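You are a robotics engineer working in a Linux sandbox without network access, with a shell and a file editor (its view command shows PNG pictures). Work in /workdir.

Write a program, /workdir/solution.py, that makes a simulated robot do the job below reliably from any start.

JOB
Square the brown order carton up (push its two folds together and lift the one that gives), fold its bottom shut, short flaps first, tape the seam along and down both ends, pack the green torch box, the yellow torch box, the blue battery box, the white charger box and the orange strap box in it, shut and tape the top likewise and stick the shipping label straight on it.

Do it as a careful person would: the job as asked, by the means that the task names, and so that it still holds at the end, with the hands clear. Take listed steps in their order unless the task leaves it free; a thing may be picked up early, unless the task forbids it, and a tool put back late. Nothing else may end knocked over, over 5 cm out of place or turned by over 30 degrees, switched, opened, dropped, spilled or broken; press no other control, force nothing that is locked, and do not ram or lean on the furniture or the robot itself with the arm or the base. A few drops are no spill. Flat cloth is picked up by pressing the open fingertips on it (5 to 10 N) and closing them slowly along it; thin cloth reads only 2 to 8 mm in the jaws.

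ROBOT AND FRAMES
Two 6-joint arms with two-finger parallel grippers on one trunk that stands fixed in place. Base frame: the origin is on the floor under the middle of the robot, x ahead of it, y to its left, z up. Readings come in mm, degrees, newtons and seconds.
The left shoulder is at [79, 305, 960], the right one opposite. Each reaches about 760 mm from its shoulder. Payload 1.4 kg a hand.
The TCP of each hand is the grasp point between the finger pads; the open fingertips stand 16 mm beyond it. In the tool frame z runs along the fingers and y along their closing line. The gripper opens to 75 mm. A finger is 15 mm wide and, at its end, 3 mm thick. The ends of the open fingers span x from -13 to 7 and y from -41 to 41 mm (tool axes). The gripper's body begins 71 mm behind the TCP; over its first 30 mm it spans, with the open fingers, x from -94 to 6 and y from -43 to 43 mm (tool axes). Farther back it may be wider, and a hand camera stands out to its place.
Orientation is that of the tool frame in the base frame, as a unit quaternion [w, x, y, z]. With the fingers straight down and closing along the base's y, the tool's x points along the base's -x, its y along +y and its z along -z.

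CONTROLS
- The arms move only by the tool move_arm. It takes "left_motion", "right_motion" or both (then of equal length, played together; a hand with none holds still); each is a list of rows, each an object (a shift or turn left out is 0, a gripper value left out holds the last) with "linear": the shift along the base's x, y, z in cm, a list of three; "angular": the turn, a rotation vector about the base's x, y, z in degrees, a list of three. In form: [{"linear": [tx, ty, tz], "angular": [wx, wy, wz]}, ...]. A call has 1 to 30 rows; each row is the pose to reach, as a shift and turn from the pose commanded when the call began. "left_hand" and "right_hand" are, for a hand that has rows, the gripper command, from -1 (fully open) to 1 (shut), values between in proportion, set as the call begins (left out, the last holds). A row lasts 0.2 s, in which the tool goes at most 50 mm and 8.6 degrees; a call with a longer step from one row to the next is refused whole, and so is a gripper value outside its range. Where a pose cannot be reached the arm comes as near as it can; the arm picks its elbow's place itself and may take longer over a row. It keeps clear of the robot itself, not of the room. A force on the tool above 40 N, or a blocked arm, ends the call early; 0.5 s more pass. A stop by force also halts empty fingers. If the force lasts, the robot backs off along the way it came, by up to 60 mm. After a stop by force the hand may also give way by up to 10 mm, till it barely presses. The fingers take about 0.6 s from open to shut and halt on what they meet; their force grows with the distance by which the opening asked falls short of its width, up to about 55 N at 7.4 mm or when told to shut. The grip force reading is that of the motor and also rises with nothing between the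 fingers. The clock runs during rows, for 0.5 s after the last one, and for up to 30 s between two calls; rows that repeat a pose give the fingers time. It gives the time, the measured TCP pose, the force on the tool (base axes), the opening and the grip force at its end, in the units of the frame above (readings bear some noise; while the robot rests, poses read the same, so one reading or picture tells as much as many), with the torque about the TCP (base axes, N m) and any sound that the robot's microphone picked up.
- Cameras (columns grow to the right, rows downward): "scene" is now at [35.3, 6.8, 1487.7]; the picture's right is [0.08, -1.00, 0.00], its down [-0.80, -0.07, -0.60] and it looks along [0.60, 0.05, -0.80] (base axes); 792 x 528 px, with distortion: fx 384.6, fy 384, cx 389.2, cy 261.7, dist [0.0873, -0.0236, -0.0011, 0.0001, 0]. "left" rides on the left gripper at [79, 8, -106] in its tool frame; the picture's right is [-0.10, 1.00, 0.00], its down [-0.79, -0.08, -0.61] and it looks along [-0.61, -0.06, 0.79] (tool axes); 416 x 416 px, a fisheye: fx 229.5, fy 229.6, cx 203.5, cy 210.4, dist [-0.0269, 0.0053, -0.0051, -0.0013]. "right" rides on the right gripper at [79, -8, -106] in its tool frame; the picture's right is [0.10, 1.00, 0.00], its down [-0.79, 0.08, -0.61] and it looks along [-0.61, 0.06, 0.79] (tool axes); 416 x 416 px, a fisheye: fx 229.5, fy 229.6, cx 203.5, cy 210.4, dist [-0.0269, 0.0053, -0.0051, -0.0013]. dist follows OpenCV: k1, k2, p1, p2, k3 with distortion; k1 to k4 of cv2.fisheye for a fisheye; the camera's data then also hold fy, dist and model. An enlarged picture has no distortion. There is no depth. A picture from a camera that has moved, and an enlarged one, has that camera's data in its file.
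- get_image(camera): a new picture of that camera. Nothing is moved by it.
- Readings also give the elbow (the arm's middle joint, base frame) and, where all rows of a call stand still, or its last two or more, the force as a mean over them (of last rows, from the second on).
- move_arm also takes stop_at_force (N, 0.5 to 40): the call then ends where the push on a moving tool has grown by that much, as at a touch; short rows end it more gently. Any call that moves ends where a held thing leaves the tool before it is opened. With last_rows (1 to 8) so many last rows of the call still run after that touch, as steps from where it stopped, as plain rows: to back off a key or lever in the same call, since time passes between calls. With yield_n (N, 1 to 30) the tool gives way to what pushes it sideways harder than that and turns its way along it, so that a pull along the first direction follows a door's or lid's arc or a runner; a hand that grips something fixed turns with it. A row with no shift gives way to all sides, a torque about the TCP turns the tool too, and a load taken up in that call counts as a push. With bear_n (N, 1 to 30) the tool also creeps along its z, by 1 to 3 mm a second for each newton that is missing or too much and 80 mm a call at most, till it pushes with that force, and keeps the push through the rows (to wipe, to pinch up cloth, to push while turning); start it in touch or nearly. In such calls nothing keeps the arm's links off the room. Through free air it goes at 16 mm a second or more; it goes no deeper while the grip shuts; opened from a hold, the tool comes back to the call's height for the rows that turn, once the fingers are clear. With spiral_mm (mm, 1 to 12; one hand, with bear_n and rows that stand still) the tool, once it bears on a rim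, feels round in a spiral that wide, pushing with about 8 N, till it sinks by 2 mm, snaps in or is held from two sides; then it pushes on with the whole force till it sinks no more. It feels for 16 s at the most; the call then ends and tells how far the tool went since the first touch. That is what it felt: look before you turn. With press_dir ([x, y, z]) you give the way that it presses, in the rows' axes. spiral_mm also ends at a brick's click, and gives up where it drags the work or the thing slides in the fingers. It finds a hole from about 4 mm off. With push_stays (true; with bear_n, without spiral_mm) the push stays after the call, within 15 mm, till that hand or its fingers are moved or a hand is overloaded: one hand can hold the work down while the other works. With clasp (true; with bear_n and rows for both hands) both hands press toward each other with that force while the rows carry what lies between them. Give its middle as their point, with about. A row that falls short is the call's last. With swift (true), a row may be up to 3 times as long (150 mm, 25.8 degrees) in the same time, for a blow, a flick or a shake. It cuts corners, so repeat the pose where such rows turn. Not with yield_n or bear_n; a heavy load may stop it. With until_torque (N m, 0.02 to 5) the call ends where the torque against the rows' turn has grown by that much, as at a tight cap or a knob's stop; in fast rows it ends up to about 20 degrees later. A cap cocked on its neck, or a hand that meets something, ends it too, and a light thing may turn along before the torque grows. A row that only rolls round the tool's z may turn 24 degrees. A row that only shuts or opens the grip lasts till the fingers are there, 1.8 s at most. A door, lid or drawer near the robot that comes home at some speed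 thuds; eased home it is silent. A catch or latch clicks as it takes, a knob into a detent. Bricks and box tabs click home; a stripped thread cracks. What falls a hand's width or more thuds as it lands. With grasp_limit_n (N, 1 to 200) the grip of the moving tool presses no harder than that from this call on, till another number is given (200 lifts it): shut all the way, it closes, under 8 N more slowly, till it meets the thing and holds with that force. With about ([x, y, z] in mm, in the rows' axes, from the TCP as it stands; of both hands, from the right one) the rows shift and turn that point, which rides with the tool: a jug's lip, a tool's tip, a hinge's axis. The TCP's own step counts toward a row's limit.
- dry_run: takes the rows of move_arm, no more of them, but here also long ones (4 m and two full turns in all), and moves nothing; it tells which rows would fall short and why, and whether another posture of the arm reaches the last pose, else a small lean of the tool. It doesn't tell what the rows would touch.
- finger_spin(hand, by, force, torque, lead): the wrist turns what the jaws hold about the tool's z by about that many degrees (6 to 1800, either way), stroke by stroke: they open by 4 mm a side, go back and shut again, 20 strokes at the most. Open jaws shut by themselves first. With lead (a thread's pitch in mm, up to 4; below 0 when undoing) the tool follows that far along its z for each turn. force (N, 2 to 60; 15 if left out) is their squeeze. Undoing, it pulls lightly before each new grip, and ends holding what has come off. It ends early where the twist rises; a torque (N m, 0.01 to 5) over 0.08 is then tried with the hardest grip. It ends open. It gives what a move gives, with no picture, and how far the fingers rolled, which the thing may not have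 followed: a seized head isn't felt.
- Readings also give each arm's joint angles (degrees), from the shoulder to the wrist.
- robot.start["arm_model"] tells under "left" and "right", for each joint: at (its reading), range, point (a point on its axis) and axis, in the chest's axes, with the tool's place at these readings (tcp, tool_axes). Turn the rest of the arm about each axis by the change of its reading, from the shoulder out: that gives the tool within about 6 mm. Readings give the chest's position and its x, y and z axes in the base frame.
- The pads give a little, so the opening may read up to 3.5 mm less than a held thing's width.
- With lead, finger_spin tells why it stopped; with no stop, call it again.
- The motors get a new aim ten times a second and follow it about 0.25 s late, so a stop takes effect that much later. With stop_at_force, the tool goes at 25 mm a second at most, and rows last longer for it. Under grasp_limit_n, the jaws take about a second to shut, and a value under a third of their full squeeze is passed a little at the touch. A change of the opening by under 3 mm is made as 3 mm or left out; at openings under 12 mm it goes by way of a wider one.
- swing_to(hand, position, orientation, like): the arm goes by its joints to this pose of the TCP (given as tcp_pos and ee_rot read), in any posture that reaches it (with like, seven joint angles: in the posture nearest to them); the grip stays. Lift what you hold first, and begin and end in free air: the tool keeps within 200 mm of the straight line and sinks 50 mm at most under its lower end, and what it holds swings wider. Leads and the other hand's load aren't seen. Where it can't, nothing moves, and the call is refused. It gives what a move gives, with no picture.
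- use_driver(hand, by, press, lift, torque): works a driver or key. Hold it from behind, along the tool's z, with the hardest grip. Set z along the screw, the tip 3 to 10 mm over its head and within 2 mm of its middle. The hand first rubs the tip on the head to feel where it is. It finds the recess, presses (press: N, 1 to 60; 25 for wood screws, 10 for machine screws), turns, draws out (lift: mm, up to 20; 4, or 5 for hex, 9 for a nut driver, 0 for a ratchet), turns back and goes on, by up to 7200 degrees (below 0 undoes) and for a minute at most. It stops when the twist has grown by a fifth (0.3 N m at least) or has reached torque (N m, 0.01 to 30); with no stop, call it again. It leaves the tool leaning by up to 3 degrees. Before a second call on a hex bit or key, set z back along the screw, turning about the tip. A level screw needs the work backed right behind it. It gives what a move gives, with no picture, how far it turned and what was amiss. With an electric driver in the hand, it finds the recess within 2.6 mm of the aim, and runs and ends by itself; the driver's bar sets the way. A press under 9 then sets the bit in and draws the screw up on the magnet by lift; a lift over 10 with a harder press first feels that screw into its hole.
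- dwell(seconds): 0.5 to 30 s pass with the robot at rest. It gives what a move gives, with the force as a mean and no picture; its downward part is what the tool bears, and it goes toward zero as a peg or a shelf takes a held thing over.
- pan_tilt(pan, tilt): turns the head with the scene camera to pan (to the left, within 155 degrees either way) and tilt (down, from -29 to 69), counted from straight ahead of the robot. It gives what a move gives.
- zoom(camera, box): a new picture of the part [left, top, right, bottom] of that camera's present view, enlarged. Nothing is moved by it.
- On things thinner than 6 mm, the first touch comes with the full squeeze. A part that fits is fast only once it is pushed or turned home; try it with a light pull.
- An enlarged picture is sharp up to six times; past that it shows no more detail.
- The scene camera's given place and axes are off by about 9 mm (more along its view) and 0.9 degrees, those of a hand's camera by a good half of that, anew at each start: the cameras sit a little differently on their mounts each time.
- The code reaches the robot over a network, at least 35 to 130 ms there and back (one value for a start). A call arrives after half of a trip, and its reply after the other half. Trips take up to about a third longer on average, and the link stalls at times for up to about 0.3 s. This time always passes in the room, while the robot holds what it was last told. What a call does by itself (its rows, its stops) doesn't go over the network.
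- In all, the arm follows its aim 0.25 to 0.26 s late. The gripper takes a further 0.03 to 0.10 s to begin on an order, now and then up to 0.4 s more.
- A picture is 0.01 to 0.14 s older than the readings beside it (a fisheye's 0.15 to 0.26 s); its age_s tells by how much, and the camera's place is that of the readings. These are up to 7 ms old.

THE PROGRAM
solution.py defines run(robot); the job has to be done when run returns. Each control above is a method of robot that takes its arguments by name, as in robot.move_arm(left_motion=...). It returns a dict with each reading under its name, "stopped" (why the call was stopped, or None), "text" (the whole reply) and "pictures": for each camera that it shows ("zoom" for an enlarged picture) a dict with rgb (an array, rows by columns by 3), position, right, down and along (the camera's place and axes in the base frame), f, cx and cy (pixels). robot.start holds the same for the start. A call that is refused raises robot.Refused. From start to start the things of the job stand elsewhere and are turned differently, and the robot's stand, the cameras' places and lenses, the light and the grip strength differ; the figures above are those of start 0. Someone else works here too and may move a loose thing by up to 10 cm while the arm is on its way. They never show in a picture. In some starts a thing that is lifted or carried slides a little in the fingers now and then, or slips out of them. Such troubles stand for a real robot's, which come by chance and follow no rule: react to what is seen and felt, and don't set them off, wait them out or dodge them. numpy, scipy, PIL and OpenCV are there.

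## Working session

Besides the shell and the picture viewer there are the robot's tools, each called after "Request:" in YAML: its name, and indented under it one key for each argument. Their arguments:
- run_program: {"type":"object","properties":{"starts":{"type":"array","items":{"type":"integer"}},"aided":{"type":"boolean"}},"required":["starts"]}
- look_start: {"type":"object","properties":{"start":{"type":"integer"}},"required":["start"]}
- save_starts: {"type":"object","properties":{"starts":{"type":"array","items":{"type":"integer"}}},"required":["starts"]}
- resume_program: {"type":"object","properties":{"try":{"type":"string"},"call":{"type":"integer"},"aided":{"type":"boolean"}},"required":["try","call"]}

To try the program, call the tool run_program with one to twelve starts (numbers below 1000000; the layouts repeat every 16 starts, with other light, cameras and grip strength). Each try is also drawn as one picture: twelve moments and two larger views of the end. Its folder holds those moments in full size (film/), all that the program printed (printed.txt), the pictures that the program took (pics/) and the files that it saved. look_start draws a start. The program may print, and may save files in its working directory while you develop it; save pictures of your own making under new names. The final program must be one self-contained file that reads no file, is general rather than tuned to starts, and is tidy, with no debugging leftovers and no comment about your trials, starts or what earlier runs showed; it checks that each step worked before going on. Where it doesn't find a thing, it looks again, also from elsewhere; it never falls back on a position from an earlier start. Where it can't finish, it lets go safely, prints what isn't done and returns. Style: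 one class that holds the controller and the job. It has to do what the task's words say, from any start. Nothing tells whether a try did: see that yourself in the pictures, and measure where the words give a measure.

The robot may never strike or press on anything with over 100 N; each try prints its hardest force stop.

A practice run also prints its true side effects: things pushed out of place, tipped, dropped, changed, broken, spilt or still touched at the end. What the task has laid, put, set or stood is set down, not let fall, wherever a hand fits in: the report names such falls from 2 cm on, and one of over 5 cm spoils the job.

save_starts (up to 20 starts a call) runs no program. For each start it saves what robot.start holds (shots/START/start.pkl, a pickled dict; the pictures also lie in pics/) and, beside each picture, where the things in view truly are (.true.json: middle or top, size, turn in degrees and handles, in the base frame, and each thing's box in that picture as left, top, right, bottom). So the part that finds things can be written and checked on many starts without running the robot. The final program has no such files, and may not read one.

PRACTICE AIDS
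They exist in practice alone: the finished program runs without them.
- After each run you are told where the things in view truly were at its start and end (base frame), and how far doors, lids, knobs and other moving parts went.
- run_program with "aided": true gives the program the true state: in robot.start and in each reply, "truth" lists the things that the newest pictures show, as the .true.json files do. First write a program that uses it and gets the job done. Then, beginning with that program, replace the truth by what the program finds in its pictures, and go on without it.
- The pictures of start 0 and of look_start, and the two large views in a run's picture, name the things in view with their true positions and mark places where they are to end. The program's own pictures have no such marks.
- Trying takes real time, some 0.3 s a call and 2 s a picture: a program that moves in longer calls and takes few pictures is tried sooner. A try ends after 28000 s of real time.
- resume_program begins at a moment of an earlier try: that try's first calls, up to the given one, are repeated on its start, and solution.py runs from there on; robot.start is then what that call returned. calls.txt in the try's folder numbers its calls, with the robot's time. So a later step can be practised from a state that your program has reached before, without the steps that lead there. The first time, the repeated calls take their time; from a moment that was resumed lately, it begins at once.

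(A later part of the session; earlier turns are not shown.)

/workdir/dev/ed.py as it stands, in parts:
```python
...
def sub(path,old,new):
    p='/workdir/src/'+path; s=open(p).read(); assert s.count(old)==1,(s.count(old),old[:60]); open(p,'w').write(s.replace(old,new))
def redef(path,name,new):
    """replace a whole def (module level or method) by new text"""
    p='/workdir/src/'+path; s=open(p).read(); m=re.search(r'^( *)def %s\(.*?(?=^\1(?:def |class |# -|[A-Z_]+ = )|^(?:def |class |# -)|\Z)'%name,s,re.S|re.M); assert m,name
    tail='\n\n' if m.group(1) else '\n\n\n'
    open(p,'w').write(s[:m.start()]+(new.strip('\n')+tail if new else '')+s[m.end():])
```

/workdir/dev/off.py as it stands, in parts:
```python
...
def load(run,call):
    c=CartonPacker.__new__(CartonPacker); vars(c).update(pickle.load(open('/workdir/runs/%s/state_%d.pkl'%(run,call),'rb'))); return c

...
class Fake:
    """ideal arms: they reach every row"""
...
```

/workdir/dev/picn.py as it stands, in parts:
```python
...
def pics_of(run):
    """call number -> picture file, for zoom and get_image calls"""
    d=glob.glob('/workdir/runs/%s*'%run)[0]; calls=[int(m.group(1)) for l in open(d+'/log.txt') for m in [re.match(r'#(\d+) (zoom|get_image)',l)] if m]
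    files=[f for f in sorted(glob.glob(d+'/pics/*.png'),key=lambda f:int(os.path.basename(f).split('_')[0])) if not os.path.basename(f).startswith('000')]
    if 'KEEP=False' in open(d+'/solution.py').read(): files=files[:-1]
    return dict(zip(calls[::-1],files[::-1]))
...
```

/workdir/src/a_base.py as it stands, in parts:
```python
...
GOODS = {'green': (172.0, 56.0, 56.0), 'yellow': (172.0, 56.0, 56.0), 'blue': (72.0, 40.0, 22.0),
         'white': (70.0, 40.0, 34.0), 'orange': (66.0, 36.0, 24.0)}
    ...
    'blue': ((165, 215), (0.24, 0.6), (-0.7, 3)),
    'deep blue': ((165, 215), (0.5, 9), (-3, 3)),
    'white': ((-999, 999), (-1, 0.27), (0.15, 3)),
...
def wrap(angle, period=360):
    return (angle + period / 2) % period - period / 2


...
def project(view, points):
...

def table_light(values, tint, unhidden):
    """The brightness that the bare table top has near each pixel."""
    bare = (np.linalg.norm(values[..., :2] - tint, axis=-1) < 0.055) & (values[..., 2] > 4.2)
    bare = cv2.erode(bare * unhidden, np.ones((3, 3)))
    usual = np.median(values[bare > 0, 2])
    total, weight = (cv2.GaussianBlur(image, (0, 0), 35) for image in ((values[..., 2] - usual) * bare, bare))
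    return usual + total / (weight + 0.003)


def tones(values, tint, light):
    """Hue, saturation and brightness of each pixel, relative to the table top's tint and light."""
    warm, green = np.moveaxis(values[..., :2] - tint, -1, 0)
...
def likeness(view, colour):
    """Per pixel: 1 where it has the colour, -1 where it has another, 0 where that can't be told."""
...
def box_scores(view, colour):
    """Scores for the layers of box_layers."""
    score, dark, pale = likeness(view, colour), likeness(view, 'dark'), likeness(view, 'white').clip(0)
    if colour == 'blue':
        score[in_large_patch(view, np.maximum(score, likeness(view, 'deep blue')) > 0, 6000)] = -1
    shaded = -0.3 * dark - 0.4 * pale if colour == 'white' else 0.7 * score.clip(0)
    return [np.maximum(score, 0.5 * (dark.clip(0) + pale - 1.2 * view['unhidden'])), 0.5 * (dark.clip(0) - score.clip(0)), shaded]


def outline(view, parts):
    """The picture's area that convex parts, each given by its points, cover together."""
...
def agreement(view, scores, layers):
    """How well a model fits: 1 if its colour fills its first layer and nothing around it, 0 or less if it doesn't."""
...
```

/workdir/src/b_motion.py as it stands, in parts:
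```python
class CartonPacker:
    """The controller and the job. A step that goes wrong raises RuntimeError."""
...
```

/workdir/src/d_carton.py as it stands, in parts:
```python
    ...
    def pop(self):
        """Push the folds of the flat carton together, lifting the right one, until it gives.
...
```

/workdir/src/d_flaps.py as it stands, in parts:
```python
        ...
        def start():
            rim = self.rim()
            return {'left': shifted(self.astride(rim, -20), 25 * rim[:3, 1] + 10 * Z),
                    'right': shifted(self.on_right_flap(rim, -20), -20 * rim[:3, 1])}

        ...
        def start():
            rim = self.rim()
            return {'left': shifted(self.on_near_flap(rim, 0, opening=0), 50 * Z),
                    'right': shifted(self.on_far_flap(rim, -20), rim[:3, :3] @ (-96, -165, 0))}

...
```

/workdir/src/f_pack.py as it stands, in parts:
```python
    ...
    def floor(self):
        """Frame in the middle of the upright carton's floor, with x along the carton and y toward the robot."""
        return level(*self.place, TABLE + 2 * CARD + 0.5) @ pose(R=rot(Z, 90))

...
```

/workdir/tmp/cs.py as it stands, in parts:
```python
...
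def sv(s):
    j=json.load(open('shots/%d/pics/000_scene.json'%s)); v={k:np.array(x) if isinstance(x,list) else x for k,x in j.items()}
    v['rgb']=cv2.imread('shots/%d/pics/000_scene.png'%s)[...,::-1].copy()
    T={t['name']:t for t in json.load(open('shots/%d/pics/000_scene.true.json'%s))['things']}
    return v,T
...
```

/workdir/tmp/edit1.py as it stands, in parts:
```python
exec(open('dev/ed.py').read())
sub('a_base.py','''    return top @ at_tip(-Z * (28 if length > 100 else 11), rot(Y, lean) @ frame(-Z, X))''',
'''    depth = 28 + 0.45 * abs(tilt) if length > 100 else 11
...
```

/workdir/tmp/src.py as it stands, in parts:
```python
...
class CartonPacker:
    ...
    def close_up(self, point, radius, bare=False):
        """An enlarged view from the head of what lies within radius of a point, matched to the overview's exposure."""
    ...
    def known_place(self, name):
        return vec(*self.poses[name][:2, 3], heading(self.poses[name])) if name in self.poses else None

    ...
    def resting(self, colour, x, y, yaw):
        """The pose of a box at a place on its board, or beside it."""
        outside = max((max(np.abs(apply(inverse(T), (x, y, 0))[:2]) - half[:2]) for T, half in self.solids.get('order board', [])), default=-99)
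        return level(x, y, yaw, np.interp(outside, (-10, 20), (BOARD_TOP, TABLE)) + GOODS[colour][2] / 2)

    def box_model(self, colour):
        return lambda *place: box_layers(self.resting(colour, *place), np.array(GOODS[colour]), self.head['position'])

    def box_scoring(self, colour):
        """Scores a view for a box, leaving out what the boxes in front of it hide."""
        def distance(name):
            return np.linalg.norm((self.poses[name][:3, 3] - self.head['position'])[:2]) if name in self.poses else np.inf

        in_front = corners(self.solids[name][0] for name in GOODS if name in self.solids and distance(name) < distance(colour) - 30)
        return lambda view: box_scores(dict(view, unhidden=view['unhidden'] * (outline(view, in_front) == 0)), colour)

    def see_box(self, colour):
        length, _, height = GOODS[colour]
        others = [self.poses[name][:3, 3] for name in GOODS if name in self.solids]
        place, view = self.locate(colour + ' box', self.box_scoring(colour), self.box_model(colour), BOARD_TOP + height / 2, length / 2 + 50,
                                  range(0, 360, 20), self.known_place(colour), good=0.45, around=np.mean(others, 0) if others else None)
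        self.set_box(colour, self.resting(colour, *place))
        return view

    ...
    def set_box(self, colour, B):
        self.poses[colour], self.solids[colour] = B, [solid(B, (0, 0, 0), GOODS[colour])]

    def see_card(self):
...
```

```bash
cd /workdir; cat > tmp/sv.py <<'E'
exec(open('/workdir/tmp/cs.py').read().split("if __name__")[0])
class Cam(Fake):
    def __init__(s,n,gain):
        s.v,s.truth=sv(n); s.gain=gain; st=pickle.load(open('shots/%d/start.pkl'%n,'rb'))
        s.start=st; s.n=0
    def pan_tilt(s,**k): return dict(text='')
    def get_image(s,camera): s.n+=1; return dict(pictures=dict(scene=s.v))
    def zoom(s,camera,box):
        s.n+=1; l,t,r,b=box; v=s.v; k=792/(r-l)
        z=dict(v,f=v['f']*k,fy=v['f']*k,cx=(v['cx']-l)*k,cy=(v['cy']-t)*k,dist=None); z.pop('model',None)
        u,w=np.meshgrid(np.arange(792),np.arange(528)); P=v['position']+100*(((u-z['cx'])/z['f'])[...,None]*v['right']+((w-z['cy'])/z['f'])[...,None]*v['down']+v['along'])
        m=project(v,P).astype(np.float32); z['rgb']=(cv2.remap(v['rgb'],m,None,cv2.INTER_CUBIC)*s.gain).clip(0,255).astype(np.uint8)
        return dict(pictures=dict(zoom=z))
if __name__=='__main__':
  gain=float(sys.argv[1]); bad=0
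  for n in (S if len(sys.argv)<3 else map(int,sys.argv[2:])):
    r=Cam(n,gain); c=CartonPacker(r); c.see_card(); line=''; flag=False
    for name,t in r.truth.items():
        col=name.split()[0]
    for col in GOODS:
        t=next((t for name,t in r.truth.items() if name.startswith(col) and name.endswith(' box')),None)
        try: r.n=0; view=c.see_box(col)
        except RuntimeError as e: line+=' %s NOT SEEN'%col; flag=True; continue
        if t is None: continue
        p=c.known_place(col); e=p[:2]-t['centre'][:2]; a=wrap(p[2]-t['yaw'],180); g=agreement(view,c.box_scoring(col)(view),c.box_model(col)(*p))
        line+=' %s %.0f/%.0f° %.2f n%d'%(col,np.linalg.norm(e),a,g,r.n); flag|=np.linalg.norm(e)>35 or abs(a)>8
    if flag or len(sys.argv)>2: print(n,line,flush=True); bad+=1
  print('bad',bad,'of',len(S))
E
export OMP_NUM_THREADS=1; (time python3 tmp/sv.py 1.0 > tmp/o1.txt 2>&1 &  python3 tmp/sv.py 1.12 > tmp/o2.txt 2>&1; wait); cat tmp/o1.txt tmp/o2.txt
```

```text
0  green NOT SEEN yellow 35/-3° 0.80 n2 blue NOT SEEN white 231/-17° 0.67 n2 orange 56/-3° 0.49 n2
1  green 39/-13° 0.77 n2 yellow 97/-13° 0.68 n2 blue NOT SEEN white 279/-80° 0.81 n2 orange NOT SEEN
2  green 18/3° 0.75 n2 yellow 55/4° 0.80 n2 blue NOT SEEN white 304/42° 0.71 n2 orange 127/3° 0.46 n2
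3  green 9/9° 0.79 n2 yellow 40/7° 0.82 n2 blue 95/31° 0.64 n2 white NOT SEEN orange 127/-2° 0.53 n2
4  green NOT SEEN yellow NOT SEEN blue NOT SEEN white 1196/31° 0.65 n2 orange 640/-46° 0.64 n2
5  green 42/9° 0.81 n2 yellow 26/7° 0.85 n2 blue 66/14° 0.58 n2 white NOT SEEN orange 105/6° 0.35 n2
6  green 29/8° 0.67 n2 yellow 30/12° 0.42 n2 blue NOT SEEN white 292/24° 0.76 n2 orange 284/-2° 0.96 n3
7  green 33/-4° 0.81 n2 yellow 67/-5° 0.83 n2 blue NOT SEEN white NOT SEEN orange 139/-5° 0.51 n2
8  green NOT SEEN yellow 62/7° 0.81 n2 blue 9/11° 0.55 n2 white NOT SEEN orange 41/5° 0.23 n2
9  green 89/16° 0.62 n2 yellow 33/3° 0.60 n2 blue NOT SEEN white 160/43° 0.50 n2 orange 27/14° 0.58 n2
10  green 41/11° 0.71 n2 yellow 7/13° 0.72 n2 blue 25/27° 0.05 n2 white 44/12° 0.48 n2 orange 67/4° 0.54 n2
11  green 19/-22° 0.55 n2 yellow 66/-51° 0.30 n2 blue 39/-88° 0.28 n2 white 75/-53° 0.16 n2 orange NOT SEEN
12  green 30/-4° 0.68 n2 yellow 19/-5° 0.82 n2 blue NOT SEEN white 260/-85° 0.47 n2 orange 102/-4° 0.71 n2
13  green NOT SEEN yellow 44/12° 0.80 n2 blue 10/36° 0.60 n2 white 311/19° 0.46 n3 orange 50/-1° 0.37 n2
14  green NOT SEEN yellow 47/-1° 0.78 n2 blue NOT SEEN white 249/89° 0.83 n2 orange 64/-1° 0.23 n2
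15  green NOT SEEN yellow 62/5° 0.82 n2 blue 19/6° 0.40 n5 white 122/9° 0.66 n2 orange 649/-18° 0.68 n4
100  green NOT SEEN yellow NOT SEEN blue NOT SEEN white NOT SEEN orange NOT SEEN
101  green NOT SEEN yellow 35/8° 0.81 n2 blue 18/14° 0.48 n2 white 252/76° 0.75 n2 orange 64/6° 0.16 n2
102  green 22/12° 0.61 n2 yellow 51/13° 0.69 n2 blue NOT SEEN white 289/14° 0.63 n2 orange 109/9° 0.49 n2
103  green 17/-7° 0.76 n2 yellow 26/-6° 0.85 n2 blue NOT SEEN white 282/-10° 0.84 n2 orange 94/-6° 0.72 n2
104  green NOT SEEN yellow 88/5° 0.82 n2 blue 32/9° 0.56 n2 white NOT SEEN orange 16/3° 0.15 n2
105  green 60/17° 0.54 n2 yellow 51/16° 0.52 n2 blue NOT SEEN white 879/-32° 0.72 n5 orange 783/6° 0.48 n2
106  green NOT SEEN yellow NOT SEEN blue NOT SEEN white NOT SEEN orange NOT SEEN
107  green 32/-19° 0.57 n2 yellow 32/-12° 0.63 n2 blue 33/-90° 0.28 n2 white 77/-89° 0.03 n2 orange NOT SEEN
108  green 30/-3° 0.74 n2 yellow 16/-3° 0.85 n2 blue NOT SEEN white 812/85° 0.74 n5 orange 689/-33° 0.56 n2
109  green 59/11° 0.78 n2 yellow 16/10° 0.82 n2 blue 39/36° 0.61 n2 white NOT SEEN orange 75/-1° 0.55 n2
110  green NOT SEEN yellow 33/-1° 0.82 n2 blue NOT SEEN white 82/19° 0.52 n3 orange 656/-26° 0.70 n6
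111  green NOT SEEN yellow NOT SEEN blue NOT SEEN white NOT SEEN orange 645/-44° 0.74 n3
112  green 50/1° 0.69 n2 yellow NOT SEEN blue NOT SEEN white 163/2° 0.33 n2 orange 173/-2° 0.64 n2
113  green 32/-11° 0.64 n2 yellow NOT SEEN blue NOT SEEN white 317/33° 0.46 n2 orange 733/-46° 0.68 n5
114  green 23/1° 0.76 n2 yellow 27/1° 0.80 n2 blue NOT SEEN white 364/-4° 0.56 n2 orange 97/1° 0.46 n2
115  green NOT SEEN yellow 57/8° 0.77 n2 blue 6/20° 0.48 n5 white 246/69° 0.60 n2 orange 35/-6° 0.29 n4
116  green NOT SEEN yellow NOT SEEN blue NOT SEEN white 688/-25° 0.59 n2 orange NOT SEEN
117  green 27/9° 0.64 n2 yellow NOT SEEN blue 74/11° 0.61 n2 white NOT SEEN orange 112/7° 0.38 n2
118  green NOT SEEN yellow 39/14° 0.78 n2 blue 49/10° 0.48 n2 white 918/-68° 0.81 n6 orange 637/-14° 0.57 n2
119  green 60/-7° 0.74 n2 yellow 36/-7° 0.89 n2 blue 8/-7° 0.19 n2 white 343/-13° 0.45 n2 orange 35/-9° 0.79 n2
120  green NOT SEEN yellow NOT SEEN blue NOT SEEN white NOT SEEN orange NOT SEEN
121  green 86/17° 0.55 n2 yellow 24/14° 0.66 n2 blue NOT SEEN white 71/52° 0.56 n2 orange 34/13° 0.45 n2
122  green 9/12° 0.70 n2 yellow 38/15° 0.72 n2 blue 51/29° 0.13 n2 white 268/81° 0.49 n2 orange 91/10° 0.47 n2
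123  green 19/-19° 0.54 n2 yellow 52/-50° 0.29 n2 blue 26/-89° 0.27 n2 white 202/2° 0.81 n2 orange NOT SEEN
124  green NOT SEEN yellow 15/-3° 0.75 n2 blue NOT SEEN white 242/-8° 0.67 n2 orange NOT SEEN
125  green 63/13° 0.76 n2 yellow 22/11° 0.81 n2 blue 33/38° 0.59 n2 white NOT SEEN orange 69/1° 0.53 n2
126  green 55/-2° 0.69 n2 yellow NOT SEEN blue NOT SEEN white 76/-1° 0.31 n2 orange 87/-0° 0.66 n2
127  green NOT SEEN yellow NOT SEEN blue NOT SEEN white NOT SEEN orange 627/-17° 0.55 n3
128  green 23/2° 0.75 n2 yellow NOT SEEN blue 135/2° 0.78 n2 white 136/1° 0.27 n2 orange 157/0° 0.78 n2
129  green 31/-11° 0.83 n2 yellow 63/-11° 0.74 n2 blue NOT SEEN white 317/83° 0.50 n2 orange 133/-13° 0.81 n2
130  green 2/1° 0.73 n2 yellow 52/1° 0.80 n2 blue NOT SEEN white 381/-6° 0.68 n2 orange 125/0° 0.48 n2
131  green 113/8° 0.63 n2 yellow 71/9° 0.78 n2 blue 36/35° 0.49 n2 white NOT SEEN orange NOT SEEN
132  green NOT SEEN yellow 55/-12° 0.83 n2 blue NOT SEEN white NOT SEEN orange 47/-12° 0.18 n2
133  green NOT SEEN yellow 44/4° 0.81 n2 blue 3/8° 0.52 n2 white 238/54° 0.57 n2 orange 62/3° 0.12 n2
134  green 39/13° 0.63 n2 yellow 33/12° 0.70 n2 blue NOT SEEN white 312/26° 0.95 n2 orange NOT SEEN
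135  green 72/-5° 0.82 n2 yellow 123/-5° 0.76 n2 blue NOT SEEN white 288/80° 0.80 n3 orange NOT SEEN
136  green NOT SEEN yellow 42/7° 0.81 n2 blue 17/11° 0.57 n2 white NOT SEEN orange 62/6° 0.21 n2
137  green 86/16° 0.56 n2 yellow 62/15° 0.53 n2 blue 9/13° 0.47 n2 white 289/42° 0.63 n2 orange 40/14° 0.50 n2
138  green 18/14° 0.73 n2 yellow 47/16° 0.74 n2 blue 42/33° 0.16 n2 white 288/23° 0.67 n3 orange 96/16° 0.50 n2
139  green 46/-17° 0.58 n2 yellow 70/-51° 0.74 n2 blue 30/-6° -0.04 n2 white 212/-5° 0.93 n2 orange NOT SEEN
bad 56 of 56
0  green NOT SEEN yellow 34/-3° 0.80 n2 blue NOT SEEN white 231/-17° 0.67 n2 orange 56/-3° 0.51 n2
1  green 39/-12° 0.77 n2 yellow 97/-13° 0.67 n2 blue NOT SEEN white 279/-79° 0.80 n2 orange NOT SEEN
2  green 17/3° 0.75 n2 yellow 55/4° 0.80 n2 blue NOT SEEN white 304/42° 0.70 n2 orange 127/3° 0.47 n2
3  green 9/9° 0.79 n2 yellow 40/7° 0.82 n2 blue 95/30° 0.64 n2 white NOT SEEN orange 127/-2° 0.53 n2
4  green NOT SEEN yellow NOT SEEN blue NOT SEEN white 1196/31° 0.64 n2 orange 640/-46° 0.65 n2
5  green 42/9° 0.81 n2 yellow 26/7° 0.86 n2 blue 66/15° 0.58 n2 white NOT SEEN orange 105/6° 0.36 n2
6  green 29/8° 0.67 n2 yellow 31/12° 0.37 n2 blue NOT SEEN white 292/24° 0.76 n2 orange 284/-1° 0.96 n3
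7  green 33/-4° 0.81 n2 yellow 67/-5° 0.84 n2 blue NOT SEEN white NOT SEEN orange 139/-5° 0.52 n2
8  green NOT SEEN yellow 62/7° 0.81 n2 blue 9/10° 0.53 n2 white NOT SEEN orange 41/5° 0.23 n2
9  green 84/16° 0.63 n2 yellow 33/3° 0.63 n2 blue NOT SEEN white 296/43° 0.73 n2 orange 27/15° 0.58 n2
10  green 39/11° 0.68 n2 yellow 7/13° 0.72 n2 blue NOT SEEN white 269/18° 0.76 n2 orange 58/13° 0.55 n2
11  green 18/-22° 0.55 n2 yellow 66/-51° 0.31 n2 blue 39/-88° 0.29 n2 white 75/-52° 0.17 n2 orange NOT SEEN
12  green 30/-4° 0.69 n2 yellow 19/-5° 0.82 n2 blue NOT SEEN white NOT SEEN orange 102/-5° 0.79 n2
13  green NOT SEEN yellow 44/12° 0.80 n2 blue 11/36° 0.55 n2 white 310/19° 0.46 n2 orange 50/-1° 0.34 n2
14  green NOT SEEN yellow 47/-1° 0.79 n2 blue NOT SEEN white 249/88° 0.82 n2 orange 64/-1° 0.24 n2
15  green NOT SEEN yellow 62/5° 0.81 n2 blue NOT SEEN white 122/8° 0.66 n2 orange 649/-18° 0.68 n4
100  green NOT SEEN yellow NOT SEEN blue NOT SEEN white NOT SEEN orange NOT SEEN
101  green NOT SEEN yellow 36/8° 0.79 n2 blue 18/13° 0.46 n2 white 252/75° 0.74 n2 orange 63/6° 0.15 n2
102  green 22/12° 0.61 n2 yellow 51/13° 0.69 n2 blue NOT SEEN white 289/15° 0.63 n2 orange 109/9° 0.50 n2
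103  green 17/-7° 0.77 n2 yellow 26/-7° 0.86 n2 blue NOT SEEN white 282/-10° 0.83 n2 orange 94/-7° 0.73 n2
104  green NOT SEEN yellow 88/5° 0.82 n2 blue 32/9° 0.56 n2 white NOT SEEN orange 17/3° 0.15 n2
105  green 61/17° 0.55 n2 yellow 51/16° 0.52 n2 blue NOT SEEN white 879/-32° 0.72 n5 orange 783/14° 0.49 n2
106  green NOT SEEN yellow NOT SEEN blue NOT SEEN white NOT SEEN orange NOT SEEN
107  green 32/-19° 0.57 n2 yellow 32/-12° 0.62 n2 blue 33/-90° 0.28 n2 white 77/-90° 0.03 n2 orange NOT SEEN
108  green 30/-3° 0.74 n2 yellow 16/-3° 0.85 n2 blue NOT SEEN white 813/86° 0.74 n5 orange 689/-34° 0.54 n2
109  green 59/11° 0.79 n2 yellow 15/10° 0.83 n2 blue 39/35° 0.62 n2 white NOT SEEN orange 75/-1° 0.57 n2
110  green NOT SEEN yellow 33/-1° 0.83 n2 blue NOT SEEN white 82/19° 0.53 n3 orange 656/-26° 0.70 n6
111  green NOT SEEN yellow NOT SEEN blue NOT SEEN white NOT SEEN orange 646/-43° 0.75 n3
112  green 50/1° 0.69 n2 yellow NOT SEEN blue NOT SEEN white 163/1° 0.37 n2 orange 172/-0° 0.64 n2
113  green 32/-11° 0.64 n2 yellow NOT SEEN blue NOT SEEN white 317/32° 0.48 n2 orange 733/-47° 0.67 n5
114  green 23/1° 0.77 n2 yellow 27/1° 0.80 n2 blue NOT SEEN white 365/-4° 0.56 n2 orange 98/1° 0.47 n2
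115  green NOT SEEN yellow 57/8° 0.77 n2 blue NOT SEEN white 246/69° 0.60 n2 orange NOT SEEN
116  green NOT SEEN yellow NOT SEEN blue NOT SEEN white 687/-25° 0.60 n2 orange NOT SEEN
117  green 28/9° 0.64 n2 yellow NOT SEEN blue 74/11° 0.56 n2 white NOT SEEN orange 112/7° 0.38 n2
118  green NOT SEEN yellow 39/14° 0.79 n2 blue 49/10° 0.49 n2 white 918/-68° 0.81 n7 orange 638/-8° 0.52 n2
119  green 60/-7° 0.74 n2 yellow 36/-7° 0.89 n2 blue 8/-7° 0.19 n2 white NOT SEEN orange 35/-9° 0.81 n2
120  green NOT SEEN yellow NOT SEEN blue NOT SEEN white NOT SEEN orange NOT SEEN
121  green 75/18° 0.56 n2 yellow 29/14° 0.62 n2 blue NOT SEEN white 264/44° 0.53 n2 orange 20/11° 0.53 n2
122  green 9/12° 0.70 n2 yellow 38/15° 0.72 n2 blue 51/29° 0.13 n2 white 268/81° 0.49 n2 orange 97/14° 0.48 n2
123  green 19/-19° 0.54 n2 yellow 52/-50° 0.29 n2 blue 25/-89° 0.28 n2 white 202/2° 0.81 n2 orange NOT SEEN
124  green NOT SEEN yellow 16/-3° 0.76 n2 blue NOT SEEN white 243/-8° 0.47 n2 orange NOT SEEN
125  green 63/13° 0.77 n2 yellow 22/11° 0.82 n2 blue 30/29° 0.61 n2 white NOT SEEN orange 69/1° 0.54 n2
126  green 55/-2° 0.69 n2 yellow NOT SEEN blue NOT SEEN white 76/-1° 0.33 n2 orange 87/-0° 0.68 n3
127  green NOT SEEN yellow NOT SEEN blue NOT SEEN white NOT SEEN orange 627/-17° 0.55 n3
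128  green 23/2° 0.76 n2 yellow NOT SEEN blue 135/2° 0.73 n2 white 136/1° 0.29 n2 orange 157/0° 0.72 n2
129  green 24/-10° 0.84 n2 yellow 62/-11° 0.76 n2 blue NOT SEEN white 349/-20° 0.67 n3 orange 133/-13° 0.80 n2
130  green 2/1° 0.74 n2 yellow 52/1° 0.81 n2 blue NOT SEEN white 382/-6° 0.69 n2 orange 125/1° 0.49 n2
131  green 113/8° 0.64 n2 yellow 71/9° 0.78 n2 blue 34/62° 0.47 n2 white NOT SEEN orange NOT SEEN
132  green NOT SEEN yellow 55/-12° 0.83 n2 blue NOT SEEN white NOT SEEN orange 35/-11° 0.56 n2
133  green NOT SEEN yellow 44/4° 0.81 n2 blue 3/8° 0.52 n2 white 226/-25° 0.50 n2 orange 62/3° 0.13 n2
134  green 39/13° 0.64 n2 yellow 33/12° 0.71 n2 blue NOT SEEN white 312/27° 0.93 n2 orange NOT SEEN
135  green 72/-5° 0.82 n2 yellow 123/-5° 0.76 n2 blue NOT SEEN white 289/80° 0.81 n3 orange 362/-39° 0.88 n3
136  green NOT SEEN yellow 42/8° 0.82 n2 blue 17/11° 0.57 n2 white NOT SEEN orange 62/6° 0.23 n2
137  green 86/16° 0.57 n2 yellow 62/15° 0.54 n2 blue NOT SEEN white 143/47° 0.57 n2 orange 40/12° 0.49 n2
138  green 19/14° 0.72 n2 yellow 47/16° 0.74 n2 blue 42/33° 0.10 n2 white 288/23° 0.68 n3 orange 96/16° 0.51 n2
139  green 46/-17° 0.57 n2 yellow 92/-55° 0.26 n2 blue NOT SEEN white 212/-5° 0.93 n2 orange NOT SEEN
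bad 56 of 56
real	4m26.732s
user	4m16.366s
sys	0m7.952s
```

```bash
cd /workdir; cat dev/ed.py; cat > tmp/e.py <<'E'
exec(open('/workdir/dev/ed.py').read())
sub('a_base.py',"""    'deep blue':""","""    'pale blue': ((135, 215), (0.11, 0.6), (0.02, 3)),
    'deep blue':""")
sub('a_base.py',"""    if colour == 'blue':
        score[in_large""","""    if colour == 'blue':
        score = np.maximum(score, likeness(view, 'pale blue'))
        score[in_large""")
redef('a_base.py','table_light','''def table_light(values, tint, unhidden):
    """The brightness that the bare table top has near each pixel, leaving out shadows and the floor."""
    bare = (np.linalg.norm(values[..., :2] - tint, axis=-1) < 0.055) & (values[..., 2] > 4.2)
    bare = cv2.erode(bare * unhidden, np.ones((3, 3)))
    usual = np.median(values[bare > 0, 2])
    for _ in range(3):
        total, weight = (cv2.GaussianBlur(image, (0, 0), 35) for image in ((values[..., 2] - usual) * bare, bare))
        light = usual + total / (weight + 0.003)
        bare = bare * (values[..., 2] > light - 0.1)
    return light
''')
E
python3 tmp/e.py; python3 - <<'E'
import glob,re,os
n=0;out=[]
for d in sorted(glob.glob('/workdir/runs/1[0-3]*')):
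    if os.path.exists(d+'/state_20.pkl') and os.path.exists(d+'/log.txt'):
        L=open(d+'/log.txt').read()
        if 'pan_tilt' in L and len(glob.glob(d+'/pics/*scene.png'))>6: out.append(os.path.basename(d))
print(len(out),' '.join(out))
E
grep -n "get_image\|zoom" runs/138_start51/log.txt | head -30 | cut -c1-80
```

```text
import re,sys
def sub(path,old,new):
    p='/workdir/src/'+path; s=open(p).read(); assert s.count(old)==1,(s.count(old),old[:60]); open(p,'w').write(s.replace(old,new))
def redef(path,name,new):
    """replace a whole def (module level or method) by new text"""
    p='/workdir/src/'+path; s=open(p).read(); m=re.search(r'^( *)def %s\(.*?(?=^\1(?:def |class |# -|[A-Z_]+ = )|^(?:def |class |# -)|\Z)'%name,s,re.S|re.M); assert m,name
    tail='\n\n' if m.group(1) else '\n\n\n'
    open(p,'w').write(s[:m.start()]+(new.strip('\n')+tail if new else '')+s[m.end():])
0 
4:#4 get_image calibrate:885<survey:1081 (None, '')
5:#6 get_image calibrate:885<survey:1081 (None, '')
6:#8 get_image calibrate:885<survey:1081 (None, '')
7:#10 get_image calibrate:885<survey:1081 (None, '')
8:#12 get_image calibrate:885<survey:1081 (None, '')
9:#14 get_image calibrate:885<survey:1081 (None, '')
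10:#15 get_image overview:858<see_card:1049 (None, '')
11:#16 get_image overview:858<guesses:920 (None, '')
12:#17 zoom close_up:874<locate:927 (([529.0, 130.0, 742.0], -90.0, 0), '')
14:#18 get_image overview:858<see_scale:1063 (([529.0, 130.0, 742.0], -90.0, 0),
15:#19 zoom close_up:874<locate:927 (([529.0, 130.0, 742.0], -90.0, 0), '')
17:#20 get_image overview:858<guesses:920 (([529.0, 130.0, 742.0], -90.0, 0), ''
18:#21 zoom close_up:874<locate:927 (None, '')
20:#22 get_image overview:858<guesses:920 (None, '')
21:#23 zoom close_up:874<locate:927 (None, '')
23:#24 get_image overview:858<guesses:920 (None, '')
24:#25 zoom close_up:874<locate:927 (None, '')
26:#26 zoom close_up:874<guesses:915 (([529.0, 130.0, 742.0], -90.0, 0), '')
27:#27 zoom close_up:874<locate:927 (([529.0, 130.0, 742.0], -90.0, 0), '')
29:#28 zoom close_up:874<guesses:915 (([529.0, 130.0, 742.0], -90.0, 0), '')
30:#29 zoom close_up:874<locate:927 (None, '')
32:#30 zoom close_up:874<guesses:915 (([529.0, 130.0, 742.0], -90.0, 0), '')
33:#31 zoom close_up:874<locate:927 (None, '')
35:#32 zoom close_up:874<guesses:915 (([529.0, 130.0, 742.0], -90.0, 0), '')
36:#33 zoom close_up:874<locate:927 (None, '')
38:#34 zoom close_up:874<see_boards:1075 (([529.0, 130.0, 742.0], -90.0, 0), '')
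39:#35 zoom close_up:874<see_boards:1075 (([529.0, 130.0, 742.0], -90.0, 0), '')
42:#36 zoom close_up:874<locate:927 (None, '')
45:#38 zoom close_up:874<locate:927 (None, 'kbf 0 ktf 0 kw 178 fbf 0 ftf 0 rbf -
57:#49 zoom close_up:874<locate:927 (None, '')
```

```bash
cd /workdir; cat > tmp/sv.py <<'E'
exec(open('/workdir/tmp/cs.py').read().split("if __name__")[0])
R=[]
for d in sorted(glob.glob('/workdir/runs/1[0-9][0-9]_*')):
    if os.path.exists(d+'/state_20.pkl') and os.path.exists(d+'/log.txt') and '#20 get_image overview' in open(d+'/log.txt').read():
        try:
            if 20 in pics_of(os.path.basename(d)): R.append(os.path.basename(d))
        except Exception: pass
R=list({r.split('start')[1]:r for r in R}.values())
class Cam(Fake):
    def __init__(s,run,gain):
        Fake.__init__(s); f=pics_of(run)[20]; j=json.load(open(f[:-3]+'json')); s.v={k:np.array(x) if isinstance(x,list) else x for k,x in j.items()}; s.v['rgb']=cv2.imread(f)[...,::-1].copy()
        s.truth=sv(int(run.split('start')[1])%16)[1]; s.gain=gain; s.n=0
    def pan_tilt(s,**k): return dict(text='')
    def get_image(s,camera): s.n+=1; return dict(pictures=dict(scene=s.v))
    def zoom(s,camera,box):
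        s.n+=1; l,t,r,b=box; v=s.v; k=792/(r-l)
        z=dict(v,f=v['f']*k,fy=v['f']*k,cx=(v['cx']-l)*k,cy=(v['cy']-t)*k,dist=None); z.pop('model',None)
        u,w=np.meshgrid(np.arange(792),np.arange(528)); P=v['position']+100*(((u-z['cx'])/z['f'])[...,None]*v['right']+((w-z['cy'])/z['f'])[...,None]*v['down']+v['along'])
        m=project(v,P).astype(np.float32); z['rgb']=(cv2.remap(v['rgb'],m,None,cv2.INTER_CUBIC)*s.gain).clip(0,255).astype(np.uint8)
        return dict(pictures=dict(zoom=z))
if __name__=='__main__':
  gain=float(sys.argv[1]); bad=0; G={k:[] for k in GOODS}
  for run in R[:int(sys.argv[2])]:
    r=Cam(run,gain); c=CartonPacker(r); c.mount=load(run,20).mount; c.see_card(); line=''; flag=False
    for col in GOODS:
        t=next((t for name,t in r.truth.items() if name.startswith(col) and name.endswith(' box')),None)
        try: r.n=0; view=c.see_box(col)
        except RuntimeError as e: line+=' %s NOT SEEN'%col; flag=True; continue
        if t is None: continue
        p=c.known_place(col); e=p[:2]-t['centre'][:2]; a=wrap(p[2]-t['yaw'],180); g=agreement(view,c.box_scoring(col)(view),c.box_model(col)(*p)); G[col].append(g)
        if np.linalg.norm(e)>20 or abs(a)>8 or r.n>2: line+=' %s %.0f/%.0f° %.2f n%d'%(col,np.linalg.norm(e),a,g,r.n); flag=True
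    if flag: bad+=1
    if flag and bad<8: print(run,line,flush=True)
  print('bad',bad,'of',len(R),{k:(round(min(x),2),round(np.median(x),2)) for k,x in G.items() if x})
E
export OMP_NUM_THREADS=1; python3 tmp/sv.py 1.0 3
```

```text
102_start0  green NOT SEEN blue NOT SEEN white NOT SEEN orange 670/-42° 0.51 n5
102_start1  green 15/-14° 0.83 n2 yellow 11/-14° 0.82 n2 blue NOT SEEN white 30/-14° 0.55 n2 orange 80/-12° 0.64 n2
102_start2  green NOT SEEN white NOT SEEN orange 43/-11° 0.70 n2
bad 3 of 23 {'green': (np.float64(0.83), np.float64(0.83)), 'yellow': (np.float64(0.74), np.float64(0.81)), 'blue': (np.float64(0.29), np.float64(0.29)), 'white': (np.float64(0.55), np.float64(0.55)), 'orange': (np.float64(0.51), np.float64(0.64))}
```

```bash
cd /workdir; sed -i "s/z=dict(v,f=v\['f'\]\*k,fy=v\['f'\]\*k,/z=dict(v,f=v['f']*k,/; s/z.pop('model',None)/z.pop('model',None); z.pop('fy',None)/" tmp/sv.py; export OMP_NUM_THREADS=1; (python3 tmp/sv.py 1.0 99 > tmp/o1.txt 2>&1 &  python3 tmp/sv.py 1.15 99 > tmp/o2.txt 2>&1; wait); cat tmp/o1.txt tmp/o2.txt | sed 's/np.float64//g'
```

```text
102_start3  orange 2/-1° 0.85 n3
127_start20  orange 2/-1° 0.71 n3
124_start30  white 2/0° 0.63 n3
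138_start52  orange 2/1° 0.83 n3
bad 4 of 23 {'green': ((0.88), (0.97)), 'yellow': ((0.21), (0.59)), 'blue': ((0.65), (0.91)), 'white': ((0.63), (0.8)), 'orange': ((0.71), (0.84))}
102_start3  orange 2/-1° 0.87 n3
127_start20  orange 5/-33° 0.63 n3
124_start30  blue 1/-0° 0.60 n3 white NOT SEEN
138_start52  orange 2/1° 0.85 n3
bad 4 of 23 {'green': ((0.89), (0.96)), 'yellow': ((0.2), (0.58)), 'blue': ((0.6), (0.88)), 'white': ((0.71), (0.79)), 'orange': ((0.49), (0.84))}
```

```bash
cd /workdir; cat src/d_flaps.py
```

```text
    # ------------------------------------------------------------ the flaps

    def rim(self):
        """Frame at the middle of the creases of the upper flaps."""
        return self.body() @ pose(Z * DEPTH / 2)

    def work_place(self):
        """Where the flaps are folded: clear of the tools board, and turned so that the right arm reaches the left end."""
        for y in range(0, 80, 3):
            place = vec(412, y, 1 + 0.07 * y) if self.lower == OPEN else vec(447, y, 3 + 0.15 * y)
            right_end = strung(((-WIDTH / 2, -LENGTH / 2, 4), (WIDTH / 2 + 35, -LENGTH / 2, 4), 4))
            if gap_to_solids(placed(level(*place), right_end), self.solids['tools board'], floor=0) > 8:
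                break
        return place

    def on_right_flap(self, rim, angle, force=0.0, x=-44.0):
        inward, up = on_flap(angle, np.interp(angle, (22, 75), (62, 52)))
        tip = vec(x, inward - LENGTH / 2, up)
        T = rim @ over_end('right', tip, np.interp(angle, (0, 60), (25, 33)), -6)
        return loaded('right', T, (rim[:3, :3] @ into_flap(angle, Y) * force, apply(rim, tip)))

    def on_far_flap(self, rim, angle, force=0.0, shove=0.0):
        inward, up = on_flap(angle, np.interp(angle, (20, 45, 85), (68, 56, 46)), 8)
        tip = vec(WIDTH / 2 - inward, np.interp(angle, (30, 70), (-10, -40)), up)
        T = rim @ over_end('right', tip, np.interp(angle, (0, 60), (25, 45)), np.interp(angle, (0, 60), (10, 0)))
        return loaded('right', T, (rim[:3, :3] @ (into_flap(angle, -X) * force - shove * X), apply(rim, tip)))

    def astride(self, rim, angle, force=0.0, roll=0.0, pinch=0.0):
        """The left hand astride the near flap: one finger folds the left flap, and rolling folds the near one with the other.

        As it rolls, the hand slews so that the broad roots of its fingers stay out of the far flap's way.
        """
        inward, up = on_flap(angle, np.interp(angle, (22, 85), (61, 42)))
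        tip = vec(np.interp(angle, (0, 75), (-53, -48)) + min(roll, 40) / 6, LENGTH / 2 - inward, up)
        slew = np.interp(angle, (-20, 40), (20, 6)) + np.interp(roll, (40, 100), (0, 10))
        T = rim @ over_end('left', tip, np.interp(roll, (30, 100), (15, 27)), slew, roll, 26 if roll else 37)
        push = rim[:3, :3] @ into_flap(roll / 2, X) * pinch
        return loaded('left', T, (rim[:3, :3] @ into_flap(angle, -Y) * force - push * (1, 1, 0), apply(rim, tip)),
                      (push, apply(T, (-5, -24, 10))))

    def on_near_flap(self, rim, angle, force=0.0, shove=0.0, beyond=0.0, opening=ASTRIDE_SEAM):
        """One left finger on the near flap. With open jaws, the other reaches across the seam and bears on the far flap."""
        inward, up = on_flap(angle, np.interp(angle, (40, 85), (64, 54)), 7)
        tip = vec(inward - WIDTH / 2, 60, up)
        T = rim @ over_end('left', tip, np.interp(angle, (0, 60), (35, 40)), 0, 0, -opening / 2 - 1)
        return loaded('left', T, (rim[:3, :3] @ (into_flap(angle, X) * force + shove * X), apply(rim, tip)),
                      (-beyond * (Z + 0.3 * rim[:3, 1]), apply(rim, tip + (ASTRIDE_SEAM + 2) * X)))

    def fold_long_flap(self, hand, angle):
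        """Follow the far flap down with the right hand, or the near one with the left.

        A finger that runs ahead of the flap slides to the crease, so each push starts from the angle reached,
        and a finger that has slid too far is set anew.
        """
        def push(*stage):
            self.go(**{hand: on_it(self.rim(), *stage)}, step=14, rest=2)
            self.see_carton()
            x, _, z = apply(inverse(self.rim()) @ self.tool(hand), (5, -self.width(hand) / 2, 16))
            inward = WIDTH / 2 + SIDE[hand] * x
            return np.degrees(np.arctan2(inward, z)) + 4, np.hypot(inward, z)

        on_it = functools.partial(self.on_near_flap, opening=self.opening[hand]) if hand == 'left' else self.on_far_flap
        shove = 1.0
        for _ in range(11):
            wanted = angle + 19
            downward = np.interp(wanted, (45, 75), (0, 1))
            angle, reach = push(wanted, 5.6 + shove * downward, shove * (1 - downward))
            if angle > 66 and push(90, 11)[0] > 80:
                return
            shove += np.clip(0.1 * (wanted - angle), -0.8, 1.0)
            if angle < 55 and reach < 47:
                push(0.5 * angle - 25)
                angle, shove = 0.5 * angle - 8, 1.5
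        raise RuntimeError('a long flap does not go down')

    def top_values(self, view, image, xs, ys):
        """An image's values on a grid in the plane of the shut flaps."""
        xs, ys = np.meshgrid(xs, ys)
        return sampled(view, image, apply(self.rim(), np.stack([xs, ys, np.full(xs.shape, CARD / 2)], -1)))[0]

    def fold_far_flap(self):
        """It is down once its half of the opening looks as brown and bright as the near flap: the inside is darker."""
        for _ in range(3):
            rim = self.rim()
            shifts = ((-96, -165, 0), (0, -110, 22), (0, 0, 24), (0, 0, 6))
            behind = [shifted(self.on_far_flap(rim, -20), rim[:3, :3] @ shift) for shift in shifts]
            self.go(right=[shifted(self.tool('right'), 8 * Z), *behind], step=25)
            self.fold_long_flap('right', 0)
            view, ys = self.close_up(self.rim()[:3, 3], 170), np.arange(-15, 21, 5)
            near, far = (np.median(self.top_values(view, view['tones'][2], np.arange(x, x + 31, 5), ys)) for x in (-55, 45))
            if near - far < 0.38 and np.median(self.top_values(view, likeness(view, 'brown'), np.arange(45, 76, 5), ys)) >= 0:
                return
        raise RuntimeError('the far flap does not stay down')

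    def spread_flaps(self):
        """Bend the long flaps outward for a moment, since one that leans in would bar the short flaps' way."""
        def inside(angle, force=0.0, rise=0.0):
            rim, pair = self.rim() @ pose(R=rot(Z, 0.7 * force)), {}
            inward, up = on_flap(angle, 68, -5)
            for hand, side in SIDE.items():
                tip = vec(side * (WIDTH / 2 - inward), 30 - side * WIDTH / 2 * np.cos(np.radians(self.shear)), up + rise)
                T = rim @ over_end(hand, tip, 52 - 3 * side, 15 + 17 * side)
                pair[hand] = loaded(hand, T, (-force * rim[:3, :3] @ into_flap(angle, -side * X), apply(rim, tip)))
            return pair

        self.reach_for(lambda: inside(12, rise=55), self.see_carton, grip={'left': 0, 'right': 0})
        self.go_both([inside(12), inside(0), inside(-8, 3.5), inside(-19, 5.5)], step=12, rest=5)
        self.go_both([inside(-10, 1.5), inside(8, rise=55)], step=15)
        self.set_carton(upper=SPLAYED)
        self.see_carton()

    def fold_short_flaps(self):
        """Press both short flaps down and keep them there. Returns the rim's frame that the hands go by.

        They only fit into a tube that stands square, so the hands twist it square halfway, and to and fro at the end.
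        """
        def pressing(angle, force, twist=0.0):
            pair = {'left': self.astride(rim, min(angle, 94), 1.15 * force), 'right': self.on_right_flap(rim, angle, force)}
            return {hand: loaded(hand, T, (-SIDE[hand] * twist * rim[:3, 0], apply(T, (0, 0, 16)))) for hand, T in pair.items()}

        def start():
            rim = self.rim()
            return {'left': shifted(self.astride(rim, -20), 25 * rim[:3, 1] + 10 * Z),
                    'right': shifted(self.on_right_flap(rim, -20), -20 * rim[:3, 1])}

        self.reach_for(start, self.see_carton, grip={'left': 70, 'right': 0})
        rim, twist = self.rim(), 0.0
        self.go_both([pressing(-20, 0), pressing(0, 0), pressing(22, 4), pressing(45, 4.6)], step=10)
        self.set_carton(upper=SPLAYED[:2] + (40.0, 40.0))
        for _ in range(10 if self.lower == OPEN else 0):
            self.see_carton(with_shear=True)
            askew = self.shear - 90
            if abs(askew) < 0.9:
                break
            twist = np.clip(max(twist / askew, 0.5 / abs(askew)) * askew + np.clip(0.3 * askew, -0.9, 0.9), -5, 5)
            self.go_both([pressing(45, 4.6, twist)], step=6, rest=2)
        rim = self.rim()
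        self.go_both([pressing(45, 4.6), pressing(75, 5.4), pressing(100, 5.7)], step=10)
        for twist in (3.5, -3.5, 0) if self.lower == OPEN else ():
            self.go_both([pressing(100, 5.7, twist)], step=10, rest=2)
        if (self.tool('right') - self.on_right_flap(rim, 100))[2, 3] > 10 or (self.tool('left') - self.tool('right'))[:3, 3] @ rim[:3, 1] > 205:
            self.go_both([pressing(75, 3), pressing(40, 0), start()], step=15)
            raise RuntimeError('the short flaps do not go down')
        return rim

    def fold_from_open(self):
        """Fold the short flaps, the near flap half over them, and the far flap, on which the right hand stays."""
        self.spread_flaps()
        rim = self.fold_short_flaps()
        self.go(right=[self.on_right_flap(rim, *stage) for stage in ((70, 2), (40, 0), (40, 0, 25), (70, 3.5, 25), (100, 5.7, 25))], step=12)
        self.set_carton(upper=HALF_SHUT)
        try:
            self.go(left=[self.astride(rim, 96, 6.7, *stage) for stage in ((30, 1), (50, 3), (65, 4), (80, 4.5), (100, 5.5))],
                    step=10, turn=5, grip={'left': 45})
            self.grip('left', 49, rest=1)  # jaws that opened last count as empty, so the flap may shift in them
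            self.see_carton()
            self.go(right=self.on_right_flap(rim, 80, 0, 25), step=25, rest=0)
            self.fold_far_flap()
        except RuntimeError:
            self.back_off('right')
            raise
        finally:
            self.go(left=[self.astride(rim, 92, 0, 70), self.astride(rim, 88, 0, 40), shifted(self.astride(rim, 88, 0, 5), 15 * Z)],
                    step=12, grip={'left': ASTRIDE_SEAM})

    def fold_from_half_shut(self):
        """The same where the near flap keeps the short flaps down already."""
        def start():
            rim = self.rim()
            return {'left': shifted(self.on_near_flap(rim, 0, opening=0), 50 * Z),
                    'right': shifted(self.on_far_flap(rim, -20), rim[:3, :3] @ (-96, -165, 0))}

        self.reach_for(start, self.see_carton, grip={'left': 0, 'right': 0})
        self.go(left=[self.on_near_flap(self.rim(), angle, opening=0) for angle in (0, 20)], step=12, rest=0)
        self.fold_long_flap('left', 25)
        self.fold_far_flap()
        self.go(left=[self.on_near_flap(self.rim(), angle, opening=0) for angle in (70, 45, 20, 8)], step=15, rest=0)

    def fold_flaps(self):
        """Fold the short flaps, then the long ones. The left hand stays on them and holds them flat."""
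        self.see_carton()
        self.slide_carton(self.work_place())
        if self.upper == HALF_SHUT:
            self.fold_from_half_shut()
        else:
            self.fold_from_open()
        self.go(left=[self.on_near_flap(self.rim(), angle) for angle in (8, 20)], step=12, rest=0, grip={'left': ASTRIDE_SEAM})
        self.fold_long_flap('left', 25)
        self.go(left=self.on_near_flap(self.rim(), 90, 8, beyond=8), step=12, rest=2)
        off = self.on_far_flap(self.rim(), 90)
        self.go(right=[off, shifted(off, 70 * Z - 60 * self.rim()[:3, 1])], step=20)
        self.holding_flaps = True
        self.set_carton(upper=SHUT, shear=90.0)
        self.see_carton()
```

```bash
cd /workdir; cat > tmp/a.py <<'E'
exec(open('/workdir/tmp/sv.py').read().rsplit("if __name__",1)[0])
rows=[]
for run,gain,cols in (('138_start51',1.0,('green','yellow')),('124_start30',1.15,('green','yellow','blue','white')),('127_start20',1.15,tuple(GOODS))):
    r=Cam(run,gain); c=CartonPacker(r); c.mount=load(run,20).mount; c.see_card()
    for col in cols:
        try: v=c.see_box(col)
        except RuntimeError:
            t=next(t for name,t in r.truth.items() if name.startswith(col) and name.endswith(' box')); c.set_box(col,c.resting(col,*t['centre'][:2],t['yaw']-180*0)); v=c.close_up(np.array(t['centre']),90)
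    s=c.box_scoring(col)(v); L=c.box_model(col)(*c.known_place(col)); im=v['rgb'][...,::-1].copy()
    print(run,col,c.known_place(col),agreement(v,s,L))
    for k,parts in enumerate(L):
        cs,_=cv2.findContours((outline(v,parts)>127).astype(np.uint8),0,1); cv2.drawContours(im,cs,-1,[(0,0,255),(255,0,0),(0,255,0)][k],1)
    rows.append(np.hstack([im]+[cv2.cvtColor(((x.clip(-1,1)+1)*127).astype(np.uint8),cv2.COLOR_GRAY2BGR) for x in s]))
cv2.imwrite('tmp/s.png',np.vstack(rows))
E
python3 tmp/a.py
```

```text
138_start51 yellow [ 553.63  432.45 -104.89] 0.5853146348636991
124_start30 white [409. 304. -90.] -0.5941332578659058
127_start20 orange [542.24 339.85  80.87] 0.6327498387291793
```

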